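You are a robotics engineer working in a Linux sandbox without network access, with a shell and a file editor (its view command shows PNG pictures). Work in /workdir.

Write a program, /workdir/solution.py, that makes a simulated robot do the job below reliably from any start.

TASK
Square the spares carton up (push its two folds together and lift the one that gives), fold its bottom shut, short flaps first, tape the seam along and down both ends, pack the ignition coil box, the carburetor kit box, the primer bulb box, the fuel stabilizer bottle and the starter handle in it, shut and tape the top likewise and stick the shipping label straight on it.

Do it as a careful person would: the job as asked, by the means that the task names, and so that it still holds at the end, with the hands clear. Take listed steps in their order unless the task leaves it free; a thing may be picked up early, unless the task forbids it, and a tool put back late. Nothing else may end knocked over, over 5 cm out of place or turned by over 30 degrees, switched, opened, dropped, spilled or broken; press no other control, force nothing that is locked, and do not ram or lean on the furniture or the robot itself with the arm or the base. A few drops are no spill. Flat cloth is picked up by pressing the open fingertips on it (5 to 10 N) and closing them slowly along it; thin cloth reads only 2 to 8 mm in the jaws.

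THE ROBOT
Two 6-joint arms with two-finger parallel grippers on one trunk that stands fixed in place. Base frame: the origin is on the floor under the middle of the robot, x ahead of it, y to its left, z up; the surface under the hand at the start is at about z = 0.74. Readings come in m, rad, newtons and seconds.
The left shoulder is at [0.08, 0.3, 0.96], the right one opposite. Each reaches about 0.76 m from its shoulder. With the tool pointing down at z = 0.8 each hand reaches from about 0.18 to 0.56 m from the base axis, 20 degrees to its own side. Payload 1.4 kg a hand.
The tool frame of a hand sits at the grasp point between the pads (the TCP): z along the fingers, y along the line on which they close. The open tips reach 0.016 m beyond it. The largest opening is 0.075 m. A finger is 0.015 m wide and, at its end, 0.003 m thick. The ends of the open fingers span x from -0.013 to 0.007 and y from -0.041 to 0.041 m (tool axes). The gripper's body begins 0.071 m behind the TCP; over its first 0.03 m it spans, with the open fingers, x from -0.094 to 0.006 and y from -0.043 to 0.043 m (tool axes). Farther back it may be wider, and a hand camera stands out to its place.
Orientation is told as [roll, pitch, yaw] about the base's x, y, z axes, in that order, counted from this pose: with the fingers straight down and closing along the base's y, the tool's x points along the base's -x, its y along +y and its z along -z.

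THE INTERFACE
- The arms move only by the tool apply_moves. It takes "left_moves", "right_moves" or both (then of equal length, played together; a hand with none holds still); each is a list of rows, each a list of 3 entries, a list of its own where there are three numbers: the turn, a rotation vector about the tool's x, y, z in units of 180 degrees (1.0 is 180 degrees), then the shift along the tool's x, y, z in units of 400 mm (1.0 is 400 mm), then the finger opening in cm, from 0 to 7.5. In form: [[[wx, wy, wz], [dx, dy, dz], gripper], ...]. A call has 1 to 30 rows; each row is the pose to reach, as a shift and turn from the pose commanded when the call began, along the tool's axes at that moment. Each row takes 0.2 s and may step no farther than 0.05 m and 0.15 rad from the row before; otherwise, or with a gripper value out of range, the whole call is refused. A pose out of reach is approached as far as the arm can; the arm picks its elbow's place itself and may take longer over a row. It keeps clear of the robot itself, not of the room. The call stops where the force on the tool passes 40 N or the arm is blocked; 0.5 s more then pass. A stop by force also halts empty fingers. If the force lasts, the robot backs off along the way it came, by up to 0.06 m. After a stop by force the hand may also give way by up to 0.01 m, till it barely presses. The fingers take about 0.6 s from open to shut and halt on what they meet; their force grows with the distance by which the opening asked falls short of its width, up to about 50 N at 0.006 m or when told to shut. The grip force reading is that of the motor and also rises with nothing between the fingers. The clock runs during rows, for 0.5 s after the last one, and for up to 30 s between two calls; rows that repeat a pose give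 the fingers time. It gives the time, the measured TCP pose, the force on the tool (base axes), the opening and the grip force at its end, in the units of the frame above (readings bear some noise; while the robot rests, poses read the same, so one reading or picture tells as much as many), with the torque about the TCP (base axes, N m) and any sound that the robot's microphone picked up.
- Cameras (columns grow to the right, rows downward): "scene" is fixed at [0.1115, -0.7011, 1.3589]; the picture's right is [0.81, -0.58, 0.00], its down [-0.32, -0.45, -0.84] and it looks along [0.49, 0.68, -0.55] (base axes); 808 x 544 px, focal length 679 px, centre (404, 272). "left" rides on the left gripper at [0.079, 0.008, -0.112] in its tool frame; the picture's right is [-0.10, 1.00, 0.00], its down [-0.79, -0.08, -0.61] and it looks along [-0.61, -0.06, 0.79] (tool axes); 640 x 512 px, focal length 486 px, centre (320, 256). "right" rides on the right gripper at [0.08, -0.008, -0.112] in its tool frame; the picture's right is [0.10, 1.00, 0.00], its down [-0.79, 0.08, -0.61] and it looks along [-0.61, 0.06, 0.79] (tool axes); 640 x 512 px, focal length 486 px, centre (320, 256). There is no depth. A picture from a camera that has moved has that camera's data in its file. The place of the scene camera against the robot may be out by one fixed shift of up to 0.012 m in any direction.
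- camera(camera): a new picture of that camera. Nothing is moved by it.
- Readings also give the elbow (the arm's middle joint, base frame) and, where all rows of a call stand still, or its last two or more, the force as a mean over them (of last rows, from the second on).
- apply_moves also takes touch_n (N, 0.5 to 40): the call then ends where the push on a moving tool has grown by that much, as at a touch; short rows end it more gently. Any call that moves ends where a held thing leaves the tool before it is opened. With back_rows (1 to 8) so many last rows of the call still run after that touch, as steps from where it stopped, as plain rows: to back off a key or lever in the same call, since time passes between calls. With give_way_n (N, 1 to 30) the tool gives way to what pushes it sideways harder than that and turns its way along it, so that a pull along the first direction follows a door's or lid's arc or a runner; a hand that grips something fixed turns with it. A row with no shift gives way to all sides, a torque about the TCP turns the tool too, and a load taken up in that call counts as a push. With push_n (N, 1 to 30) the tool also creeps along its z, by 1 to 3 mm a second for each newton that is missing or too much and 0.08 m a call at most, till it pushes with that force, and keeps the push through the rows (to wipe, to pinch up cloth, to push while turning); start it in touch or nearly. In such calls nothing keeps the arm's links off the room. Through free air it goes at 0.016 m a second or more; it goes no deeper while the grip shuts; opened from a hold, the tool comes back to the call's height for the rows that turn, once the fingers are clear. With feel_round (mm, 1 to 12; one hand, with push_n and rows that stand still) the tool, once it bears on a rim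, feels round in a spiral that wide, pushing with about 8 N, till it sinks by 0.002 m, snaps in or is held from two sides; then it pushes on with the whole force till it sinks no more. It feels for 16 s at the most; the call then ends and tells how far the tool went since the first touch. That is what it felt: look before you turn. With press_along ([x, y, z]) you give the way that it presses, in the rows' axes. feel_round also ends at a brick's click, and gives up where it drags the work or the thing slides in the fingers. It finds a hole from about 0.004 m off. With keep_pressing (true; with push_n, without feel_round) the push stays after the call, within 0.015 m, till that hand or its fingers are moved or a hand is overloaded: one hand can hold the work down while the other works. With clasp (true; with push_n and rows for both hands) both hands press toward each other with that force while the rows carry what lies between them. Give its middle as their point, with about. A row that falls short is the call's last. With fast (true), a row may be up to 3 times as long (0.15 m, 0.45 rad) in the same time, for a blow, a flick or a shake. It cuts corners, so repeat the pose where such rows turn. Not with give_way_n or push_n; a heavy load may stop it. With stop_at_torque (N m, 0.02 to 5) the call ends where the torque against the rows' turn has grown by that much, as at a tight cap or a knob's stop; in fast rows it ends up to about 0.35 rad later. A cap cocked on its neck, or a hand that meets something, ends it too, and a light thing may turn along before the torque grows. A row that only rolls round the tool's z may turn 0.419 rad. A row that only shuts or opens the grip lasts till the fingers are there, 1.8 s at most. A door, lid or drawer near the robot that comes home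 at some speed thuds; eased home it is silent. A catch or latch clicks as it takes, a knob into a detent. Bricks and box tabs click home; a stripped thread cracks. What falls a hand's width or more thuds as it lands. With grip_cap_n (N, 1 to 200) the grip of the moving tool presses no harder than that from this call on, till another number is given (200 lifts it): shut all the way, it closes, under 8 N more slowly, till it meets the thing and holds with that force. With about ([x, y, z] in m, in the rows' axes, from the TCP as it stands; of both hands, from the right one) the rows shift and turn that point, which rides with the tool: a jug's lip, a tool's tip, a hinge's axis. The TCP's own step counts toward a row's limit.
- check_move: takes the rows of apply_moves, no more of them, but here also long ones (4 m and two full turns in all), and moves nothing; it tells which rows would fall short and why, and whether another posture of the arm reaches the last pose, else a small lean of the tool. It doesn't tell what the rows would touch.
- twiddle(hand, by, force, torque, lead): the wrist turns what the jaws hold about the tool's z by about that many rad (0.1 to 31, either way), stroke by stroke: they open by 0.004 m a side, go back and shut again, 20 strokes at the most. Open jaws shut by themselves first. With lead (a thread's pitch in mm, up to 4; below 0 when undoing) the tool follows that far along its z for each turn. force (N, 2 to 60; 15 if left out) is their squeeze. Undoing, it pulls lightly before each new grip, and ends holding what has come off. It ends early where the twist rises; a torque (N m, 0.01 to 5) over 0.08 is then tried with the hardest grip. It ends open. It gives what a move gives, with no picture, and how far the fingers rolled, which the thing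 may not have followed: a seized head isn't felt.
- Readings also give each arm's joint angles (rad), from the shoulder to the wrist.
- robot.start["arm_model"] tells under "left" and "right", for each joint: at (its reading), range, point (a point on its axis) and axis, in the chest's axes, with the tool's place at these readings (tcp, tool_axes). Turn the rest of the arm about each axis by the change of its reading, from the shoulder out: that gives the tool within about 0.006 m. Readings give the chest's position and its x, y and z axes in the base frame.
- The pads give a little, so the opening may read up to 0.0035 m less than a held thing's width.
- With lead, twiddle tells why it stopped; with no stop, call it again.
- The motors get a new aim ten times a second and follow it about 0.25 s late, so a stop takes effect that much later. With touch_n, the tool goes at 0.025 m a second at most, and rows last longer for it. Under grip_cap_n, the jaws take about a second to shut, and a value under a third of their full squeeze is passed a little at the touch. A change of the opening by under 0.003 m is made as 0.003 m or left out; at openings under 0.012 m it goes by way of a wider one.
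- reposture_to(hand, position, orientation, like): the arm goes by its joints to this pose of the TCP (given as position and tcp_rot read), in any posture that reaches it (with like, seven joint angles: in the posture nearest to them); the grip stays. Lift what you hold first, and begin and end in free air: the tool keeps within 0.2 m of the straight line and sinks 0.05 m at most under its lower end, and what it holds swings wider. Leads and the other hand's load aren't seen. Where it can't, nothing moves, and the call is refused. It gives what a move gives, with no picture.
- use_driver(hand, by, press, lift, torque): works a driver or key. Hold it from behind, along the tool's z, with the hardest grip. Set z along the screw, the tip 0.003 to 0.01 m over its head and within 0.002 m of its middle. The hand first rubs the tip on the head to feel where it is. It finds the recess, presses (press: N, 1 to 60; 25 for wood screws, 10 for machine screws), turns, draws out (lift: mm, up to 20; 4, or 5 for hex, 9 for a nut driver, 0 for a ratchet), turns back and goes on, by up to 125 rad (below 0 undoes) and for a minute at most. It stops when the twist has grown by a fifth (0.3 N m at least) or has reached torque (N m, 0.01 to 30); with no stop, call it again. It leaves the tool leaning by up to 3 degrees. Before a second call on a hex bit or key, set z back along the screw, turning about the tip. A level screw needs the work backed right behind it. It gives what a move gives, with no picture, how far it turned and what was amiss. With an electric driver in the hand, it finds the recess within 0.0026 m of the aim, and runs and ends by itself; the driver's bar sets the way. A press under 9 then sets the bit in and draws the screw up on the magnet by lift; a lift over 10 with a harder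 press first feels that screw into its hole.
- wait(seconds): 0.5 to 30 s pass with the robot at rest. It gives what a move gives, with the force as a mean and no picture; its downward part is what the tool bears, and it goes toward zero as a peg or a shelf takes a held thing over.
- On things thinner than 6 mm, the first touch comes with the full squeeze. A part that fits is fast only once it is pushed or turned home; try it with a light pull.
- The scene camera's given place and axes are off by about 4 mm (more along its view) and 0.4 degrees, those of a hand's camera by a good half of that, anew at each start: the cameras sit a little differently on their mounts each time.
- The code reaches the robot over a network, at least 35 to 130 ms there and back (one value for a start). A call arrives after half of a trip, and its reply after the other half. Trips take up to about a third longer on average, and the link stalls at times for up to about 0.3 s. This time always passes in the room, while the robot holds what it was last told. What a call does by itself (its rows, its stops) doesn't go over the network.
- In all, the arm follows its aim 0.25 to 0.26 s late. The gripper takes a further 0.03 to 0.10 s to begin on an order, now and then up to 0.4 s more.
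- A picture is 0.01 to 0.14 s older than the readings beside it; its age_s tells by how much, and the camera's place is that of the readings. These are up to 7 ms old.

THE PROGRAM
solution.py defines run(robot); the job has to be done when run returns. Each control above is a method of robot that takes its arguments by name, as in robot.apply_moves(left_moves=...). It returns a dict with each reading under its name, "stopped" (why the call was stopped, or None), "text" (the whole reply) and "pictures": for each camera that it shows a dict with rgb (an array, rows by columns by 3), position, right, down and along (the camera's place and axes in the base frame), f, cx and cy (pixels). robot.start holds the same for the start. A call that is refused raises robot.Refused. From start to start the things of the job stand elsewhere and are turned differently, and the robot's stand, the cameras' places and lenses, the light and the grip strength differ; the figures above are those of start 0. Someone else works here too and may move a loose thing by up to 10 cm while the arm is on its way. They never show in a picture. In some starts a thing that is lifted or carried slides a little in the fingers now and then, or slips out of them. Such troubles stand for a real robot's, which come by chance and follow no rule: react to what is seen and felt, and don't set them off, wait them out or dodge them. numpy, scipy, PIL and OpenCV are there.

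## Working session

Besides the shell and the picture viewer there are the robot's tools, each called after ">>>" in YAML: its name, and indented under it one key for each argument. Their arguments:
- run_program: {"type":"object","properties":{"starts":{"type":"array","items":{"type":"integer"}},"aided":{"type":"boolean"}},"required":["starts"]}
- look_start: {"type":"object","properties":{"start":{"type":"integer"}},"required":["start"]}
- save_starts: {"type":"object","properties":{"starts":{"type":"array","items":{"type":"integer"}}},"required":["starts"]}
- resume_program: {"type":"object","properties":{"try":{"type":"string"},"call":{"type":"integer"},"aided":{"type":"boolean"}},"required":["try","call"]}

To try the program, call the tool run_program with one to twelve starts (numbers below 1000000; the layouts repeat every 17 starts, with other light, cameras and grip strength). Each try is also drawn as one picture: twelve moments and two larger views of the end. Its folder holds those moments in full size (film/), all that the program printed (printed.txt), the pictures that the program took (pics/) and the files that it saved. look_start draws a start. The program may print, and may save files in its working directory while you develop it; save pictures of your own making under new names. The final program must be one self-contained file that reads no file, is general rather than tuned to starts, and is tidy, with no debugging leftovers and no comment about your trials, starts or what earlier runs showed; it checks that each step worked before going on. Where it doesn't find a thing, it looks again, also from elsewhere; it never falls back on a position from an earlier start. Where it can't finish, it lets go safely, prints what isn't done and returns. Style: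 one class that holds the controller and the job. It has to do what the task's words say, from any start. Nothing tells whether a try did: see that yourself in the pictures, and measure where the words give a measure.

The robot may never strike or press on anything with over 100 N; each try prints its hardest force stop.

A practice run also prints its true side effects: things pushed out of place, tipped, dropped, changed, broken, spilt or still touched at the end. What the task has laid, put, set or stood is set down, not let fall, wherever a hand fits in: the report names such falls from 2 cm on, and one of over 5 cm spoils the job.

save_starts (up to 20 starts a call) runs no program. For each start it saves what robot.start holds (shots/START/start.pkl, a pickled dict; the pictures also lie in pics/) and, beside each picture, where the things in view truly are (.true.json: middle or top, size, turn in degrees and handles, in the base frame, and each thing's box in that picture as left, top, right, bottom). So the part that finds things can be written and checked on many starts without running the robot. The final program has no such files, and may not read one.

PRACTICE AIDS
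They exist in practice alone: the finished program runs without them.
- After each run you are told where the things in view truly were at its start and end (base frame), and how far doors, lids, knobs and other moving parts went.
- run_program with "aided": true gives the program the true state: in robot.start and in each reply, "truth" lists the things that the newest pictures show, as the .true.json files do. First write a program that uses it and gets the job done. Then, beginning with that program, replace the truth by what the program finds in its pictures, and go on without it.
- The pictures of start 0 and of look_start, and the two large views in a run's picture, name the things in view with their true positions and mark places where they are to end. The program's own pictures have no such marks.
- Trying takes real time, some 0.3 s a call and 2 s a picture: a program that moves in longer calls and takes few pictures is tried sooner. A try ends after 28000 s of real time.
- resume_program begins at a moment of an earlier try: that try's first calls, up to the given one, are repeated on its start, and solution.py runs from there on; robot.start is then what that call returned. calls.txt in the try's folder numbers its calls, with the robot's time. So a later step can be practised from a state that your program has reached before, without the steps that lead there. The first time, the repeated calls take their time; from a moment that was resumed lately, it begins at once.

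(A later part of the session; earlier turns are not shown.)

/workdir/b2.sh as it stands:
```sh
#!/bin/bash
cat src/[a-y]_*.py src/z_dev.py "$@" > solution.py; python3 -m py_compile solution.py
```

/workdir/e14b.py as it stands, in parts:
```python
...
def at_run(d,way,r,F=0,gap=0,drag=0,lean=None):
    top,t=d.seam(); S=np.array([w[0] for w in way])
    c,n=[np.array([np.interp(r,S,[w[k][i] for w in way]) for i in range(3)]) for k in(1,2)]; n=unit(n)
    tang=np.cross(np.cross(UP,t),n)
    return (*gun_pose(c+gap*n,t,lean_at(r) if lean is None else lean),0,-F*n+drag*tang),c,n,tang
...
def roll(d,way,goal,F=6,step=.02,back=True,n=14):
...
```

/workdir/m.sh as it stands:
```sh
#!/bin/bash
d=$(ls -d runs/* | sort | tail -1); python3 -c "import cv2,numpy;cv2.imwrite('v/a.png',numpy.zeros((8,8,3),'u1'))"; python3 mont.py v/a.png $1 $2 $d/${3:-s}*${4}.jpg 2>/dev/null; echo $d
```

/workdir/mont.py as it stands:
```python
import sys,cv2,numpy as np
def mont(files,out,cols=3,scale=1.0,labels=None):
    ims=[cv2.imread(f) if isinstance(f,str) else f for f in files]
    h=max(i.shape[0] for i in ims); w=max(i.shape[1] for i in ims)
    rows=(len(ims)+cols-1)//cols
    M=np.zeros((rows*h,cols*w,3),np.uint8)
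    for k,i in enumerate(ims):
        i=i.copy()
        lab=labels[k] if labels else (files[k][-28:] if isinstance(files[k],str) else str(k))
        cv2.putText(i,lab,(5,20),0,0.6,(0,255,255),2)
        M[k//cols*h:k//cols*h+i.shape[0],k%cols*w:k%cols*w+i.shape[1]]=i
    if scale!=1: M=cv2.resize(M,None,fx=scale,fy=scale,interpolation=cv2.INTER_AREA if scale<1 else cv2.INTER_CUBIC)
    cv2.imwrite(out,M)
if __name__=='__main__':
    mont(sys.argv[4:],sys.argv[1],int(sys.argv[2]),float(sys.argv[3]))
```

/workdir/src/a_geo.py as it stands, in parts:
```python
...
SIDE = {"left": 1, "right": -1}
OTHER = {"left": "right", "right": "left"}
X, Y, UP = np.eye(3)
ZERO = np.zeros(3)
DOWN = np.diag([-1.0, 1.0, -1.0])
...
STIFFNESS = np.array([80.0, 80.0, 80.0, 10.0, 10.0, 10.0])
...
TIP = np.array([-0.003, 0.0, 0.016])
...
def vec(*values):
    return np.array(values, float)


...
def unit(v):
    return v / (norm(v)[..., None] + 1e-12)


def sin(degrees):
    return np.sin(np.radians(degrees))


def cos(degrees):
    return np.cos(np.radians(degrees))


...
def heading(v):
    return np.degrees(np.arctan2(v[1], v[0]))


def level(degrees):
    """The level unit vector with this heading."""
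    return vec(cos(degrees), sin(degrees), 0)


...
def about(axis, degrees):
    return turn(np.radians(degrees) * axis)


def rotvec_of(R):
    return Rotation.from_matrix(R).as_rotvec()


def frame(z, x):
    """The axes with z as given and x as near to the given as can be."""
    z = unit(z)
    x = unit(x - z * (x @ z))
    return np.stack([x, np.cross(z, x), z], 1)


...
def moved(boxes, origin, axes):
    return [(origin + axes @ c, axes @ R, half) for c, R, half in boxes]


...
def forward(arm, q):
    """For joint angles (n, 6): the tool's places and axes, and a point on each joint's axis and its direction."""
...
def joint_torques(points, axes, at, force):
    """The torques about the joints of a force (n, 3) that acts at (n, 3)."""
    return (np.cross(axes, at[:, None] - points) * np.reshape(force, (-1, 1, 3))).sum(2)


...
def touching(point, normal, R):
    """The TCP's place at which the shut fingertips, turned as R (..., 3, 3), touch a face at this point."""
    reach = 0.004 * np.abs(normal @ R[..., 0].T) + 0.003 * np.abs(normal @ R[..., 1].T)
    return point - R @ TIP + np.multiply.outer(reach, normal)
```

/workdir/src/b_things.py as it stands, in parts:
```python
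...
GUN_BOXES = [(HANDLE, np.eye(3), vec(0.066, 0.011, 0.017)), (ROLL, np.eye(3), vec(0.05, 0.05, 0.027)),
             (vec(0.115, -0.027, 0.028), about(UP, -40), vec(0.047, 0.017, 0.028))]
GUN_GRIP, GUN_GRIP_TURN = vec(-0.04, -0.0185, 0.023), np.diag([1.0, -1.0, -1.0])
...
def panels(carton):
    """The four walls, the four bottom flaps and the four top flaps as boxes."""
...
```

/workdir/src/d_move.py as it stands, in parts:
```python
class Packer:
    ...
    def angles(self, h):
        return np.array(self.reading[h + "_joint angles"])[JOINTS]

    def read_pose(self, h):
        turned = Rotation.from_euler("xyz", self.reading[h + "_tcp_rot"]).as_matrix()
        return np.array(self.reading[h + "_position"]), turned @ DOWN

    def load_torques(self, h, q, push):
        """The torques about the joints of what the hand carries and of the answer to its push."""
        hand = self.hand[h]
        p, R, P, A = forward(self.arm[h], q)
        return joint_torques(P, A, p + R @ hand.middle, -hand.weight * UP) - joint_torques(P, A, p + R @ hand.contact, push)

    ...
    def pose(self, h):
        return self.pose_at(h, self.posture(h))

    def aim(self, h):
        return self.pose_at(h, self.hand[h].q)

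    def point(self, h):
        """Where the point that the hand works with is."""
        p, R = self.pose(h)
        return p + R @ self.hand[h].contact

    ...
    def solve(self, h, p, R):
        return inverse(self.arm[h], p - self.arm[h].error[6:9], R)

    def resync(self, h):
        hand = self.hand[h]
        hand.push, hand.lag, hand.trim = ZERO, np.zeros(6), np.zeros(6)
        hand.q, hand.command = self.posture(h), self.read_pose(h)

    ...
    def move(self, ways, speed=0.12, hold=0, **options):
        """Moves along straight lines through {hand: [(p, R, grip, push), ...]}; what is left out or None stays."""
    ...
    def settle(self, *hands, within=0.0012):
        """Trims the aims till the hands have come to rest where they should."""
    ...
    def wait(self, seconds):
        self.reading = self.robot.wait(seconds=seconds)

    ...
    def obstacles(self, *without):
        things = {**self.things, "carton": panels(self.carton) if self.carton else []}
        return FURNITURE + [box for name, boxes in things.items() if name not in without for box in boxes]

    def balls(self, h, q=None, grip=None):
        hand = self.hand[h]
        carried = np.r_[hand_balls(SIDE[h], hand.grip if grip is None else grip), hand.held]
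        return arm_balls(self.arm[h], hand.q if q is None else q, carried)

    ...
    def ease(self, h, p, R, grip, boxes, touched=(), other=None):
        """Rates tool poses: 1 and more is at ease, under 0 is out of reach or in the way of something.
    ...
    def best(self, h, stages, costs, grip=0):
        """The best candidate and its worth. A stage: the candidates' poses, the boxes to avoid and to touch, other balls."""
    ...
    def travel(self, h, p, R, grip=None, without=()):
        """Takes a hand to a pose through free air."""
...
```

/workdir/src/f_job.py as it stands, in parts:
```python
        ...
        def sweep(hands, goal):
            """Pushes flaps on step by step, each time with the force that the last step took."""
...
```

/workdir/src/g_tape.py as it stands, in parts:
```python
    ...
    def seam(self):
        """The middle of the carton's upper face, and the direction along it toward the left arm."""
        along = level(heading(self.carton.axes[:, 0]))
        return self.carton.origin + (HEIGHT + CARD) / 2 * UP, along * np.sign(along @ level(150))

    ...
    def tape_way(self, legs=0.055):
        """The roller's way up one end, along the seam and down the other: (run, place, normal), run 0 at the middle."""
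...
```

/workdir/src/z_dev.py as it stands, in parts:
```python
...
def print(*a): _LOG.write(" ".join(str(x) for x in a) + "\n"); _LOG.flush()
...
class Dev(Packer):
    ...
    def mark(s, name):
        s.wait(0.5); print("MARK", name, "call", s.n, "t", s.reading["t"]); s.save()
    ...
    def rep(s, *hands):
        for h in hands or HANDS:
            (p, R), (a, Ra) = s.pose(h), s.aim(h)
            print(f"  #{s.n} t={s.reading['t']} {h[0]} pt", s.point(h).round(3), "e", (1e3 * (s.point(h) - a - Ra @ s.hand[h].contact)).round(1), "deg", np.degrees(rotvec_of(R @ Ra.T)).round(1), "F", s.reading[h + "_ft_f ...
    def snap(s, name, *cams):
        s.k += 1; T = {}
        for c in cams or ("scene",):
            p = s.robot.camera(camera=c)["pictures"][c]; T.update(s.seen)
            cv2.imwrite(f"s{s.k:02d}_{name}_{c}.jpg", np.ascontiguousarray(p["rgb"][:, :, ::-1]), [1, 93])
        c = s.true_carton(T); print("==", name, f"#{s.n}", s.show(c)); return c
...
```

```bash
cd /workdir; ./m.sh 4 0.6; cat $(ls -d runs/* | tail -1)/log.txt | cut -c1-200
```

```text
runs/032_start3
at [0.356 0.037 0.864] x -90.0 z [-0. -0. -1.] skew 88 bot [0 57 0 60] top [0 0 0 1]
== begin #110 at [0.356 0.037 0.864] x -90.0 z [-0.  0. -1.] skew 88 bot [0 57 0 60] top [? ? ? 1]
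worth 0.7391639265323374
  #115 t=130.6 l pt [0.3   0.048 0.87 ] e [-2.2 -0.  -4. ] deg [ 0.6  0.6 -0.1] F [0.8, -0.6, -0.6] w 0.0 38.4
  #115 t=130.6 r pt [ 0.539 -0.09   0.875] e [ 1.4 -2.4  1.4] deg [-0.2 -0.5 -0.2] F [-3.3, 1.1, 0.3] w 0.0 37.6
== moved #116 at [ 0.417 -0.019  0.864] x -29.7 z [ 0.  0. -1.] skew 90 bot [0 ? 0 60] top [0 0 ? 1]
fold (0, {'right': np.int64(7368), 'left': np.int64(8336)}) 1.246001020865494
   sweep left 1 r 0.058 f 0.7 [-0.7 -0.2 -0.9]
   sweep left 8 r 0.059 f 1.4 [-3.1 -6.6 -4.2]
   sweep left 9 r 0.059 f 1.4 [ -5.3 -10.1  -7.7]
   sweep left 9 r 0.055 f 1.4 [-5.5 -9.8 -6.8]
   sweep left 11 r 0.059 f 1.4 [-5.1 -9.9 -7.7]
   sweep left 12 r 0.056 f 1.4 [-5.3 -9.7 -7.2]
   sweep left 13 r 0.057 f 1.4 [-5.5 -9.7 -7.8]
   sweep left 15 r 0.061 f 1.4 [-5.6 -9.7 -8.5]
   sweep left 15 r 0.059 f 1.4 [ -5.3 -10.   -8.4]
   sweep left 15 r 0.057 f 1.4 [-5.2 -9.7 -8.1]
   sweep left 17 r 0.055 f 1.4 [-5.6 -8.9 -7.7]
   sweep left 19 r 0.051 f 1.4 [-5.9 -8.4 -7.3]
  #132 t=160.0 l pt [0.454 0.03  0.961] e [14.9 13.1  4. ] deg [ 1.6 -3.2  1.9] F [5.1, 7.1, 5.4] w 0.0 37.9
  #132 t=160.0 r pt [ 0.375 -0.093  0.888] e [-2.2 -3.8 -7.6] deg [-1.2  1.6 -0.6] F [-4.9, -6.8, -0.4] w 0.0 38.1
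== a #133 at [ 0.419 -0.017  0.878] x -30.4 z [ 0.13  0.22 -0.97] skew 90 bot [1 57 5 60] top [5 ? ? ?]
   sweep right 1 r 0.058 f 0.7 [ 0.2 -0.6 -0. ]
   sweep right 20 r 0.053 f 1.2 [ 3.2  4.9 -2.9]
   sweep right 39 r 0.027 f 1.4 [ 4.6  7.7 -3.5]
   sweep right 115 r 0.016 f 0.7 [ 4.7  7.4 -3.6]
  #140 t=171.7 l pt [0.469 0.06  0.892] e [ 9.9  9.1 -4.2] deg [ 1.1 -1.   1.6] F [0.5, 5.8, 0.8] w 0.0 37.8
  #140 t=171.7 r pt [ 0.38  -0.069  0.906] e [-23.  -25.1 -36.7] deg [-6.9  7.3 -0.8] F [-4.2, -6.0, 6.6] w 0.0 38.2
== b #141 at [ 0.421 -0.004  0.864] x -35.8 z [-0. -0. -1.] skew 87 bot [0 56 0 60] top [0 ? 3 ?]
   sweep left -13 r 0.037 f 1.3 [-3.9 -5.9  0.3]
   sweep right 117 r 0.018 f 0.7 [ 1.   2.4 -0.7]
   sweep left -1 r 0.054 f 1.4 [-4.2 -6.2 -1.6]
   sweep right 125 r 0.016 f 0.7 [ 1.6  3.4 -1.2]
   sweep left 2 r 0.050 f 1.4 [-4.2 -7.9 -2.7]
   sweep right 139 r 0.014 f 0.7 [ 2.4  4.6 -1.6]
   sweep left 4 r 0.048 f 1.4 [-4.1 -8.4 -3.1]
   sweep right 149 r 0.014 f 0.7 [ 2.7  5.3 -1.9]
   sweep left 4 r 0.047 f 1.4 [-4.3 -8.5 -3.3]
   sweep right 153 r 0.014 f 0.7 [ 2.7  5.6 -1.9]
   sweep left 6 r 0.047 f 1.4 [-4.3 -8.4 -3.2]
   sweep right 159 r 0.014 f 0.7 [ 2.7  5.7 -1.8]
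   sweep left 6 r 0.046 f 1.4 [-4.5 -8.4 -3.3]
   sweep right 159 r 0.014 f 0.7 [ 2.5  5.8 -1.7]
   sweep left 7 r 0.046 f 1.4 [-4.2 -8.7 -3.3]
   sweep right 162 r 0.014 f 0.7 [ 2.4  6.  -1.8]
   sweep left 8 r 0.046 f 1.4 [-4.2 -8.6 -3.7]
   sweep right 168 r 0.015 f 0.7 [ 2.4  6.1 -1.7]
   sweep left 8 r 0.044 f 1.4 [-4.1 -8.5 -3.4]
   sweep right 168 r 0.015 f 0.7 [ 2.3  6.2 -1.7]
   sweep left 8 r 0.043 f 1.4 [-3.9 -8.5 -3. ]
   sweep right 169 r 0.015 f 0.7 [ 2.2  6.3 -1.6]
   sweep left 8 r 0.042 f 1.4 [-4.  -8.4 -2.9]
   sweep right 173 r 0.015 f 0.7 [ 2.2  6.5 -1.6]
   sweep left 9 r 0.042 f 1.4 [-3.8 -8.4 -2.7]
   sweep right 174 r 0.015 f 0.7 [ 2.1  6.7 -1.6]
   sweep left 12 r 0.042 f 1.4 [-3.4 -8.4 -2.9]
   sweep right 180 r 0.015 f 0.7 [ 2.   7.  -1.6]
   sweep left 12 r 0.040 f 1.4 [-4.1 -8.6 -3.9]
   sweep right 180 r 0.015 f 0.7 [ 2.   7.  -1.6]
   sweep left 11 r 0.041 f 1.4 [-3.7 -8.9 -3.4]
   sweep right 181 r 0.016 f 0.7 [ 2.   7.1 -1.6]
   sweep left 13 r 0.040 f 1.4 [-3.8 -8.5 -3.4]
   sweep right 183 r 0.016 f 0.7 [ 1.9  7.3 -1.5]
   sweep left 13 r 0.038 f 1.4 [-3.7 -8.4 -3.1]
   sweep right -175 r 0.016 f 0.7 [ 1.9  7.4 -1.6]
   sweep left 57 r 0.056 f 0.7 [-0.7 -0.4  0.4]
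   sweep right -147 r 0.067 f 0.7 [-1.4 -0.6  1. ]
   sweep left 100 r 0.045 f 0.7 [-0.3 -1.   0.2]
   sweep right -123 r 0.065 f 0.7 [-1.2  0.   2.9]
   sweep left 100 r 0.045 f 0.7 [-0.4 -1.1  0.5]
   sweep right -91 r 0.052 f 0.7 [ 0.9  2.  -0.3]
   sweep left 101 r 0.045 f 0.7 [-0.4 -1.1  0.5]
   sweep right -56 r 0.057 f 0.7 [0.3 1.6 1.2]
   sweep left 103 r 0.040 f 0.7 [-0.9 -2.1  0.4]
   sweep right -32 r 0.061 f 0.8 [1.9 4.2 0.3]
   sweep left 108 r 0.029 f 0.7 [-1.4 -3.6 -0.8]
   sweep right -20 r 0.056 f 1.4 [ 4.6  7.4 -1.8]
  #166 t=208.1 l pt [0.453 0.033 0.904] e [ 24.3  33.7 -22.5] deg [ 5.5 -1.   5. ] F [5.8, 9.3, 3.0] w 0.0 37.5
  #166 t=208.1 r pt [ 0.37  -0.091  0.964] e [-8.  -3.1 -5.5] deg [-0.6  1.8  0.6] F [-8.8, -8.2, 0.4] w 0.0 37.8
== c #167 at [ 0.397 -0.027  0.869] x -37.9 z [-0.05 -0.06 -1.  ] skew 90 bot [4 56 5 60] top [? ? 5 ?]
== long #171 at [ 0.427 -0.017  0.906] x -34.3 z [ 0.37 -0.14 -0.92] skew 88 bot [1 56 1 60] top [-1 0 1 1]
```

```bash
cd /workdir
ls runs | tail -3; sed -n '/short = re.search/,/return True/p' src/d_move.py
```

```text
030_start3
031_start3
032_start3
            short = re.search(r"out of reach.*?row (\d+)", self.reading["text"])
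            first += int(short[1]) if short else count
            for h, (q, grip, push) in rows.items():
                hand, k = self.hand[h], index[first - 1]
                hand.q, hand.grip, hand.push, hand.lag = q[k], grip[k], push[k], lags[h][k + 1]
                hand.command = aims[h][0][first - 1], aims[h][1][first - 1]
            reset = [h for h in HANDS if self.reading["stopped"] or f"{h} hand out of reach" in self.reading["text"]]
            for h in reset:
                self.resync(h)
            if reset:
                return False
        return True
```

```bash
cd /workdir; cat > e18.py <<'E'
def look_at(d,h,target,az,el,dist):
    """dev: bring hand cam to look at target from (az,el,dist), any roll"""
    eye=target+dist*(level(az)*cos(el)+UP*sin(el)); look=unit(target-eye); s=SIDE[h]
    C=frame(vec(-.61,-.06*s,.79),vec(-.1*s,1,0))@about(X,-12)
    R=np.array([frame(look,about(look,a)@np.cross(look,UP+.01*X))@C.T for a in range(0,360,10)]); P=eye-R@vec(.079,.008*s,-.112)
    k,w=d.best(h,[(P,R,d.obstacles(),(),d.balls(OTHER[h]))],np.zeros(len(R)))
    if k is None: print('no view',h,az,el); return False
    d.travel(h,P[k],R[k]); return True
def put_gun(d):
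    hand=d.hand['right']; o,G=d.gun; p,R=o+G@GUN_GRIP,G@GUN_GRIP_TURN
    d.travel('right',p+.06*UP,R); d.settle('right'); d.move({'right':[(p+.004*UP,)]},speed=.05)
    hand.weight=0; d.move({'right':[(p,)]},speed=.03,hold=1); d.move({'right':[(None,None,5.)]},hold=2)
    hand.held=np.zeros((0,4)); hand.contact=TIP; d.move({'right':[(p+.08*UP,)]}); d.things['gun']=moved(GUN_BOXES,o,G)
def run(robot):
    d=Dev(robot,state=('030_start3',252)); way=d.tape_way(); S=[w[0] for w in way]; top,t=d.seam(); side=np.cross(t,UP); print(side)
    p,R=d.aim('left')
    d.move({'left':[(p,R,None,ZERO),(p+.012*UP,),(p+.012*UP+.04*side-.04*R[:,2],)]},speed=.05)
    spot=top+.055*side-.03*t; T=d.turns; boxes=d.obstacles('carton')
    others=[d.balls('right',d.solve('right',*at_run(d,way,r)[0][:2])[0]) for r in(-.02,.03,.08,.12,.18)]
    P=touching(spot,UP,T); k,w=d.best('left',[(P,T,boxes,panels(d.carton),o) for o in others]+[(P+.03*UP,T,boxes,panels(d.carton),others[0])],.5*(1+T[:,2,2])); print(k,w,T[k][:,2])
    d.travel('left',P[k]+.03*UP,T[k],0); d.move({'left':[(P[k],),(None,None,None,-12*UP)]},speed=.05); d.l0=d.point('left'); d.mark('aside')
    roll(d,way,.085,F=5); d.mark('near')
    roll(d,way,.10,F=3,step=.01)
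    roll(d,way,.14,F=2.5,step=.012); d.snap('t5','scene')
    roll(d,way,.18,F=5,step=.015); d.snap('t6','scene'); d.mark('end')
    for g in(-45,-40,-35,-30):
        w=at_run(d,way,.18,5,lean=g)[0]; d.move({'right':[w]},speed=.05); print(g); roll(d,way,-1)
        if 'snap' in d.reading['text']: break
    d.move({'right':[at_run(d,way,.18,0,lean=g)[0],at_run(d,way,.18,0,lean=g,gap=.03)[0]]},speed=.03); roll(d,way,-1)
    p,R=d.aim('left'); d.move({'left':[(p,R,None,ZERO),(p+.03*UP,)]},speed=.05)
    put_gun(d); d.carton=d.snap('back','scene','right'); d.mark('taped')
    if look_at(d,'left',top+.105*t-.03*UP,heading(t),25,.2): d.snap('near','left')
    for az in (0,30,60):
        if look_at(d,'right',top-.105*t-.03*UP,heading(-t)-az,25,.2): d.snap('far','right'); break
E
./b2.sh e14b.py e18.py
```

```text
(no output)
```

>>> resume_program:
  try: "030_start3"
  call: 252
  aided: true

```text
start 3: the program ran to its end; ended at 380 s after 36 calls; force stops 0; side effects: spares carton back bottom is still touched; picture: runs/033_start3/film.png
truly, at the start (base frame, m): spares carton middle [0.357, 0.124, 0.742], turned -76.0 degrees; ignition coil box middle [0.568, 0.298, 0.758], turned -24.0 degrees; spares carton inside top [0.316, 0.114, 0.818], turned -76.0 degrees; carburetor kit box middle [0.275, 0.443, 0.752], turned 23.0 degrees; primer bulb box middle [0.443, 0.494, 0.756], turned -74.0 degrees; fuel stabilizer bottle middle [0.397, 0.355, 0.753], turned -61.0 degrees; starter handle middle [0.289, 0.322, 0.75], turned -93.0 degrees; shipping label middle [0.549, -0.338, 0.815], turned -63.0 degrees; spares carton back bottom flap middle [0.308, -0.042, 0.751], turned to 0.0 degrees (shut 90.0, open 0.0); spares carton right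 bottom flap middle [0.319, -0.071, 0.744], turned to -0.0 degrees (shut 90.0, open 0.0); spares carton front bottom flap middle [0.273, 0.103, 0.742], turned to 0.0 degrees (shut 90.0, open 0.0); spares carton back wall middle [0.392, -0.022, 0.751], turned to 178.0 degrees (shut 90.0, open 0.0); spares carton left bottom flap middle [0.27, 0.134, 0.748], turned to 0.0 degrees (shut 90.0, open 0.0); spares carton right wall middle [0.399, -0.052, 0.744], turned to 2.0 degrees (shut 90.0, open 0.0); spares carton left wall middle [0.35, 0.153, 0.748], turned to 2.0 degrees (shut 90.0, open 0.0); spares carton back top flap middle [0.476, -0.002, 0.751], turned to 0.0 degrees (shut 90.0, open 0.0)
truly, at the end (base frame, m): spares carton middle [0.299, -0.089, 0.863], turned -22.0 degrees; ignition coil box middle [0.568, 0.298, 0.758], turned -24.0 degrees; carburetor kit box middle [0.275, 0.443, 0.752], turned 23.0 degrees; fuel stabilizer bottle middle [0.397, 0.355, 0.753], turned -61.0 degrees; starter handle middle [0.289, 0.322, 0.75], turned -93.0 degrees; shipping label middle [0.549, -0.338, 0.815], turned -63.0 degrees; spares carton left bottom flap middle [0.267, 0.005, 0.907], turned to 91.0 degrees (shut 90.0, open 0.0); spares carton left wall middle [0.232, 0.022, 0.864], turned to 87.6 degrees (shut 90.0, open 0.0); spares carton back bottom flap middle [0.348, 0.015, 0.912], turned to 90.4 degrees (shut 90.0, open 0.0); spares carton front bottom flap middle [0.313, -0.054, 0.911], turned to 90.2 degrees (shut 90.0, open 0.0); spares carton back wall middle [0.363, 0.051, 0.864], turned to 92.4 degrees (shut 90.0, open 0.0); spares carton left top flap middle [0.233, 0.022, 0.781], turned to 1.0 degrees (shut 90.0, open 0.0); spares carton right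 wall middle [0.43, -0.06, 0.864], turned to 87.6 degrees (shut 90.0, open 0.0); spares carton right bottom flap middle [0.395, -0.044, 0.906], turned to 93.2 degrees (shut 90.0, open 0.0); spares carton right top flap middle [0.43, -0.06, 0.781], turned to 0.2 degrees (shut 90.0, open 0.0); spares carton back top flap middle [0.364, 0.053, 0.778], turned to -3.1 degrees (shut 90.0, open 0.0)
truly, parts that move: spares carton back bottom flap turns from 90 (shut) to 0 (open) degrees: 0 at the start, 0 to 90.4 on the way, 90.4 at the end; spares carton right bottom flap turns from 90 (shut) to 0 (open) degrees: -0 at the start, -0 to 93.3 on the way, 93.2 at the end; spares carton front bottom flap turns from 90 (shut) to 0 (open) degrees: 0 at the start, 0 to 90.4 on the way, 90.2 at the end; spares carton back wall turns from 90 (shut) to 0 (open) degrees: 178 at the start, 92.4 to 178 on the way, 92.4 at the end; spares carton left bottom flap turns from 90 (shut) to 0 (open) degrees: 0 at the start, 0 to 91.2 on the way, 91 at the end; spares carton right wall turns from 90 (shut) to 0 (open) degrees: 2 at the start, 2 to 87.6 on the way, 87.6 at the end; spares carton left wall turns from 90 (shut) to 0 (open) degrees: 2 at the start, 2 to 87.6 on the way, 87.6 at the end; spares carton back top flap turns from 90 (shut) to 0 (open) degrees: 0 at the start, -3.2 to 0 on the way, -3.1 at the end
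```

```bash
cd /workdir; ./m.sh 3 0.8; cat $(ls -d runs/* | tail -1)/log.txt | cut -c1-200
```

```text
runs/033_start3
[ 0.5605  0.8282 -0.    ]
  STOP 253 ['left hand out of reach, approached as far as the arm can: row 6 (row 6: the arm would meet the other arm; short by 0.015 m and 0.052 rad)']
4669 1.2211165048539478 [ 0.052  -0.5366 -0.8422]
MARK aside call 256 t 328.0
  #256 run -0.019 off n -2.0 side -0.8 lean -20 Fn 4.6 drag 1.0 Fside 1.1 left e [ 0. -1.  1.] 0.022
  TEXT 257 ['heard: rip']
  #257 run 0.006 off n -2.6 side -1.4 lean -23 Fn 3.7 drag 0.9 Fside 1.2 left e [ 0. -2.  2.] 0.022
  TEXT 258 ['heard: rip']
  #258 run 0.029 off n -1.5 side -3.3 lean -29 Fn 3.3 drag 1.4 Fside 2.1 left e [-0. -1.  1.] 0.022
  TEXT 259 ['heard: rip']
  #259 run 0.057 off n -2.1 side -3.8 lean -33 Fn 4.1 drag 1.0 Fside 1.0 left e [-0. -2.  2.] 0.022
  TEXT 260 ['heard: rip']
  #260 run 0.081 off n -0.9 side -4.4 lean -40 Fn 3.9 drag 1.4 Fside 1.5 left e [-0. -2.  2.] 0.022
MARK near call 261 t 336.3
  #261 run 0.081 off n -0.2 side -4.4 lean -40 Fn 4.1 drag 1.2 Fside 1.3 left e [-0. -2.  2.] 0.022
  #262 run 0.107 off n -7.1 side -3.3 lean -42 Fn 1.0 drag 1.0 Fside 1.2 left e [-0. -2.  1.] 0.022
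  #262 run 0.107 off n -7.1 side -3.3 lean -42 Fn 1.0 drag 1.0 Fside 1.2 left e [-0. -2.  1.] 0.022
  #263 run 0.138 off n -8.7 side 9.0 lean -49 Fn -0.1 drag -0.6 Fside 1.0 left e [ 0. -2.  2.] 0.022
== t5 #264 at [ 0.408 -0.028  0.864] x -36.2 z [-0. -0. -1.] skew 88 bot [90 93 90 91] top [4 0 ? 1]
  #264 run 0.138 off n -8.7 side 9.0 lean -49 Fn -0.1 drag -0.6 Fside 1.0 left e [ 0. -2.  2.] 0.022
  TEXT 265 ['heard: rip']
  #265 run 0.150 off n -9.6 side 4.5 lean -53 Fn 3.8 drag 0.1 Fside -0.5 left e [-2. -2.  0.] 0.022
  #266 run 0.162 off n -9.4 side 4.2 lean -53 Fn 4.2 drag 0.9 Fside -0.7 left e [-2. -1. -0.] 0.022
  TEXT 267 ['heard: rip']
  #267 run 0.177 off n -8.4 side 4.8 lean -54 Fn 4.0 drag 1.1 Fside -0.6 left e [-2. -1. -0.] 0.022
== t6 #268 at [ 0.408 -0.028  0.864] x -36.2 z [ 0.  0. -1.] skew 88 bot [90 93 90 91] top [? 0 ? 1]
MARK end call 269 t 344.9
-45
  #270 run 0.183 off n -9.7 side 3.8 lean -46 Fn 3.4 drag -0.8 Fside 0.7 left e [-2. -1.  1.] 0.022
  TEXT 271 ['heard: snap']
-40
  #271 run 0.182 off n -10.3 side 3.0 lean -41 Fn 3.1 drag -1.0 Fside 1.2 left e [-2. -1.  1.] 0.022
  #272 run 0.183 off n 31.1 side 1.6 lean -40 Fn -0.3 drag -1.0 Fside 0.4 left e [-2. -2.  1.] 0.022
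== back #282 at [ 0.411 -0.026  0.864] x -36.2 z [ 0. -0. -1.] skew 88 bot [90 ? 90 91] top [? ? ? ?]
MARK taped call 283 t 369.8
== near #285 at [ 0.328 -0.018  0.863] x -22.3 z [ 0.    0.01 -1.  ] skew 88 bot [90 ? 90 91] top [? ? -3 1]
no view right -34.08939502767122 25
== far #288 at [ 0.328 -0.018  0.863] x -22.4 z [ 0.    0.01 -1.  ] skew 88 bot [90 ? 90 91] top [? 0 -3 1]
```

View /workdir/v/a.png

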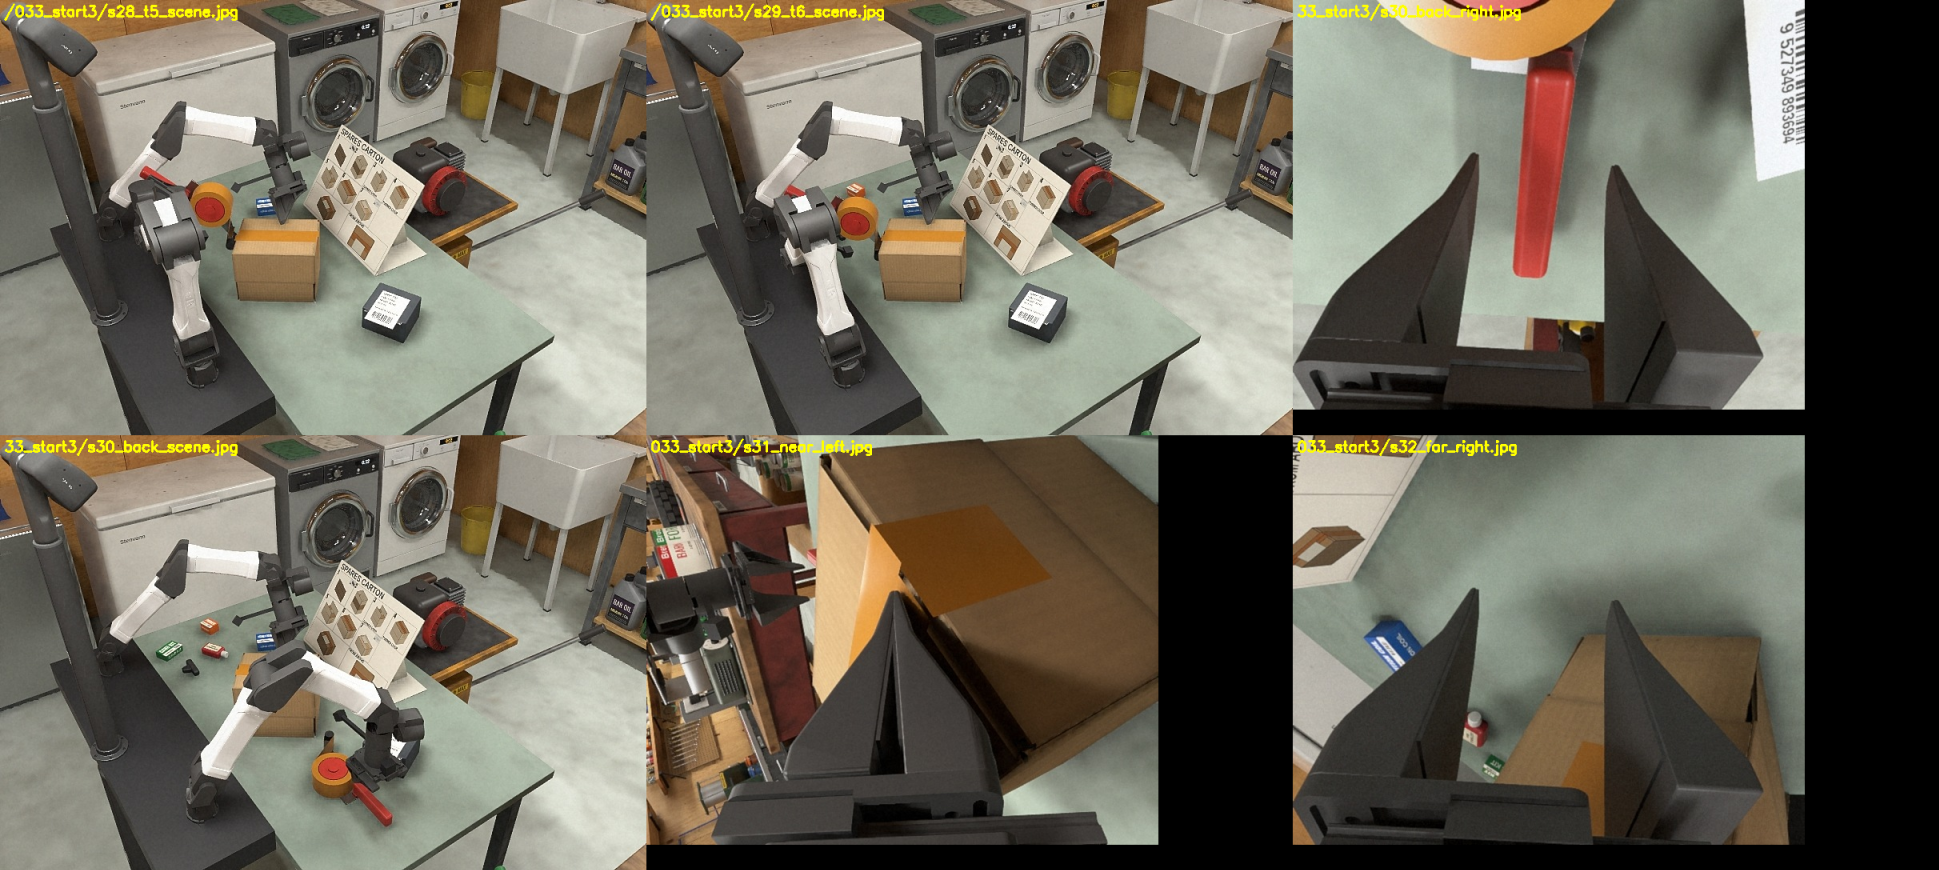

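```bash
cd /workdir
python3 - <<'E'
s=open('src/d_move.py').read()
i=s.index("    def read_pose"); j=s.index("    def load_torques")
s=s[:i]+'''    def commanded(self, h):
        """The pose that the motors are aiming at, from the torques that they give."""
        arm, q = self.arm[h], self.angles(h)
        p, _, P, A = forward(arm, q)
        torques = joint_torques(P, A, p, self.reading[h + "_ft_force"]) + A @ self.reading[h + "_wrist_torque"]
        p, R, _, _ = forward(arm, q - torques / STIFFNESS)
        return p[0], R[0]

    def read_pose(self, h):
        turned = Rotation.from_euler("xyz", self.reading[h + "_tcp_rot"]).as_matrix()
        return np.array(self.reading[h + "_position"]), turned @ DOWN

'''+s[j:]
open('src/d_move.py','w').write(s)
s=open('src/z_dev.py').read()
s=s.replace('''s.reading[h + "_grasp_force"])''','''s.reading[h + "_grasp_force"], "cmd", (1e3 * (s.commanded(h)[0] - s.hand[h].command[0])).round(0), np.degrees(rotvec_of(s.commanded(h)[1] @ s.hand[h].command[1].T)).round(1))''')
s+='''    def look_at(d, h, target, az, el, dist, grip=None):
        eye = target + dist * (level(az) * cos(el) + UP * sin(el)); look = unit(target - eye); s = SIDE[h]
        C = frame(vec(-.61, -.06 * s, .79), vec(-.1 * s, 1, 0)) @ about(X, -12)
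        R = np.array([frame(look, about(look, a) @ np.cross(look, UP + .01 * X)) @ C.T for a in range(0, 360, 10)]); P = eye - R @ vec(.079, .008 * s, -.112)
        k, w = d.best(h, [(P, R, d.obstacles(), (), d.balls(OTHER[h]))], np.zeros(len(R)))
        if k is None: print("no view", h, az, el); return False
        d.travel(h, P[k], R[k], grip); return True
'''
open('src/z_dev.py','w').write(s)
E
cat > e19.py <<'E'
def run(robot):
    d=Dev(robot,state=('033_start3',283)); d.wait(.5); d.rep()
    d.resync('left'); d.hand['left'].command=d.commanded('left')
    p,R=d.pose('left'); d.move({'left':[(p,),(p+.05*UP,)]},speed=.05); d.rep(); d.carton=d.snap('free')
    o=vec(.549,-.338,.815); u=level(27); w=level(-63)
    for az,el in((250,25),(207,35),(170,30),(290,30)):
        if d.look_at('right',o-.03*u,az,el,.2): d.snap(f'v{az}','right'); d.rep('right')
    print(d.T['shipping label'],d.T['label feeder'])
    for tilt in (0,10,20,25,30,40):
      for yaw in (-30,0,30):
        z=about(UP,yaw)@u*cos(tilt)-UP*sin(tilt)
        R=np.array([frame(z,s*np.cross(z,UP)) for s in(1,-1)]); P=o-.04*u-R@TIP
        print(tilt,yaw,d.ease('right',P,R,1.5,d.obstacles('feeder')).round(2))
E
./b2.sh e19.py
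```

```text
(no output)
```

>>> resume_program:
  try: "033_start3"
  call: 283
  aided: true

```text
start 3: the program ran to its end; ended at 385 s after 10 calls; force stops 0; side effects: none; picture: runs/034_start3/film.png
truly, at the start (base frame, m): spares carton middle [0.357, 0.124, 0.742], turned -76.0 degrees; ignition coil box middle [0.568, 0.298, 0.758], turned -24.0 degrees; spares carton inside top [0.316, 0.114, 0.818], turned -76.0 degrees; carburetor kit box middle [0.275, 0.443, 0.752], turned 23.0 degrees; primer bulb box middle [0.443, 0.494, 0.756], turned -74.0 degrees; fuel stabilizer bottle middle [0.397, 0.355, 0.753], turned -61.0 degrees; starter handle middle [0.289, 0.322, 0.75], turned -93.0 degrees; shipping label middle [0.549, -0.338, 0.815], turned -63.0 degrees; spares carton back bottom flap middle [0.308, -0.042, 0.751], turned to 0.0 degrees (shut 90.0, open 0.0); spares carton right bottom flap middle [0.319, -0.071, 0.744], turned to -0.0 degrees (shut 90.0, open 0.0); spares carton front bottom flap middle [0.273, 0.103, 0.742], turned to 0.0 degrees (shut 90.0, open 0.0); spares carton back wall middle [0.392, -0.022, 0.751], turned to 178.0 degrees (shut 90.0, open 0.0); spares carton left bottom flap middle [0.27, 0.134, 0.748], turned to 0.0 degrees (shut 90.0, open 0.0); spares carton right wall middle [0.399, -0.052, 0.744], turned to 2.0 degrees (shut 90.0, open 0.0); spares carton left wall middle [0.35, 0.153, 0.748], turned to 2.0 degrees (shut 90.0, open 0.0); spares carton back top flap middle [0.476, -0.002, 0.751], turned to 0.0 degrees (shut 90.0, open 0.0)
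truly, at the end (base frame, m): spares carton middle [0.363, -0.086, 0.864], turned -36.0 degrees; spares carton inside top [0.408, -0.023, 0.906], turned -36.0 degrees; carburetor kit box middle [0.275, 0.443, 0.752], turned 23.0 degrees; primer bulb box middle [0.443, 0.494, 0.756], turned -74.0 degrees; fuel stabilizer bottle middle [0.397, 0.355, 0.753], turned -61.0 degrees; starter handle middle [0.289, 0.322, 0.75], turned -93.0 degrees; shipping label middle [0.549, -0.338, 0.815], turned -63.0 degrees; spares carton back bottom flap middle [0.435, 0.005, 0.912], turned to 90.4 degrees (shut 90.0, open 0.0); red tape gun middle [0.408, -0.354, 0.769], turned 90.0 degrees; spares carton right bottom flap middle [0.467, -0.064, 0.906], turned to 93.3 degrees (shut 90.0, open 0.0); spares carton back wall middle [0.457, 0.036, 0.864], turned to 92.4 degrees (shut 90.0, open 0.0); spares carton left bottom flap middle [0.354, 0.014, 0.908], turned to 91.1 degrees (shut 90.0, open 0.0); spares carton front bottom flap middle [0.385, -0.055, 0.912], turned to 90.3 degrees (shut 90.0, open 0.0); label feeder middle [0.572, -0.326, 0.777], turned -63.0 degrees; spares carton right wall middle [0.497, -0.087, 0.864], turned to 87.6 degrees (shut 90.0, open 0.0); spares carton left wall middle [0.323, 0.037, 0.864], turned to 87.6 degrees (shut 90.0, open 0.0)
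truly, parts that move: spares carton back bottom flap turns from 90 (shut) to 0 (open) degrees: 0 at the start, 0 to 90.4 on the way, 90.4 at the end; spares carton right bottom flap turns from 90 (shut) to 0 (open) degrees: -0 at the start, -0 to 93.3 on the way, 93.3 at the end; spares carton front bottom flap turns from 90 (shut) to 0 (open) degrees: 0 at the start, 0 to 90.4 on the way, 90.3 at the end; spares carton back wall turns from 90 (shut) to 0 (open) degrees: 178 at the start, 92.4 to 178 on the way, 92.4 at the end; spares carton left bottom flap turns from 90 (shut) to 0 (open) degrees: 0 at the start, 0 to 91.2 on the way, 91.1 at the end; spares carton right wall turns from 90 (shut) to 0 (open) degrees: 2 at the start, 2 to 87.6 on the way, 87.6 at the end; spares carton left wall turns from 90 (shut) to 0 (open) degrees: 2 at the start, 2 to 87.6 on the way, 87.6 at the end; spares carton back top flap turns from 90 (shut) to 0 (open) degrees: 0 at the start, 0 to 0 on the way, 0 at the end
```

```bash
cd /workdir; ./m.sh 3 1 s right; cat $(ls -d runs/* | tail -1)/log.txt | cut -c1-400
```

```text
runs/034_start3
  #284 t=370.8 l pt [0.454 0.007 0.914] e [-12.8   7.4 -31.5] deg [3.3 4.1 0.5] F [-1.4, 1.4, -0.6] w 0.0 28.4 cmd [ -3.   2. -24.] [1.1 1.5 0.4]
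  #284 t=370.8 r pt [ 0.425 -0.397  0.82 ] e [-1.9 -1.1 -7.3] deg [ 0.3  0.7 -0.8] F [0.2, 0.5, -0.7] w 0.0499 0.0 cmd [-3. -1. -8.] [-0.2  1.  -0.3]
  #285 t=373.0 l pt [0.448 0.013 0.957] e [-5.6  5.7 -7.7] deg [2.4 2.4 0. ] F [-3.0, 1.7, -0.1] w 0.0 28.4 cmd [13. -2. -4.] [ 0.2 -2.3  0.3]
  #285 t=373.0 r pt [ 0.426 -0.397  0.82 ] e [-1.7 -1.2 -7. ] deg [ 0.2  0.7 -0.8] F [0.1, 0.4, 0.6] w 0.0499 0.0 cmd [ -5.  -1. -11.] [-0.3  1.5 -0.4]
== free #286 at [ 0.408 -0.023  0.864] x -35.4 z [ 0. -0. -1.] skew 88 bot [90 ? 90 91] top [? ? ? ?]
== v250 #289 at [ 0.408 -0.023  0.864] x -35.4 z [ 0. -0. -1.] skew 88 bot [90 ? 90 91] top [? ? ? ?]
  #289 t=380.1 r pt [ 0.538 -0.418  0.818] e [-0.4  2.2  0.5] deg [-0.2  0.1  0.3] F [-0.2, 0.2, 0.2] w 0.0499 0.2 cmd [ 3. -5.  7.] [-0.5 -0.6 -0.9]
== v207 #291 at [ 0.408 -0.023  0.864] x -35.4 z [ 0. -0. -1.] skew 88 bot [90 ? 90 91] top [? ? ? ?]
  #291 t=382.5 r pt [ 0.49  -0.41   0.829] e [1.3 1.6 1. ] deg [-0.  -0.3  0.2] F [0.7, -0.3, 1.3] w 0.0499 0.0 cmd [-3.  1. -3.] [0.8 1.2 0.3]
== v170 #293 at [ 0.408 -0.023  0.864] x -35.4 z [ 0. -0. -1.] skew 88 bot [90 ? 90 91] top [? ? ? ?]
  #293 t=385.4 r pt [ 0.453 -0.36   0.811] e [0.2 1.7 2. ] deg [-0.1 -0.3  0.2] F [0.8, -0.1, 0.6] w 0.0499 0.2 cmd [-4. -1.  4.] [-0.   0.9  0.2]
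no view right 290 30
{'name': 'shipping label', 'centre': [0.549, -0.338, 0.815], 'size': [0.076, 0.114, 0.0], 'yaw': -63.0, 'tilt': 0, 'foot_top_z': [0.814, 0.816]} {'name': 'label feeder', 'centre': [0.572, -0.326, 0.777], 'size': [0.12, 0.118, 0.075], 'yaw': -63.0, 'tilt': 0, 'foot_top_z': [0.74, 0.815]}
0 -30 [-5.22 -4.79]
0 0 [-4.48 -2.16]
0 30 [-1.69 -0.32]
10 -30 [-2.66 -2.16]
10 0 [-1.03  0.11]
10 30 [-7.85  0.78]
20 -30 [0.51 0.51]
20 0 [0.51 1.34]
20 30 [-7.95  1.73]
25 -30 [1.12 1.12]
25 0 [0.41 1.88]
25 30 [-7.85  2.29]
30 -30 [1.59 1.65]
30 0 [-0.02  2.18]
30 30 [-7.72  2.87]
40 -30 [2.33 2.42]
40 0 [-0.6   2.81]
40 30 [-7.4   3.53]
```

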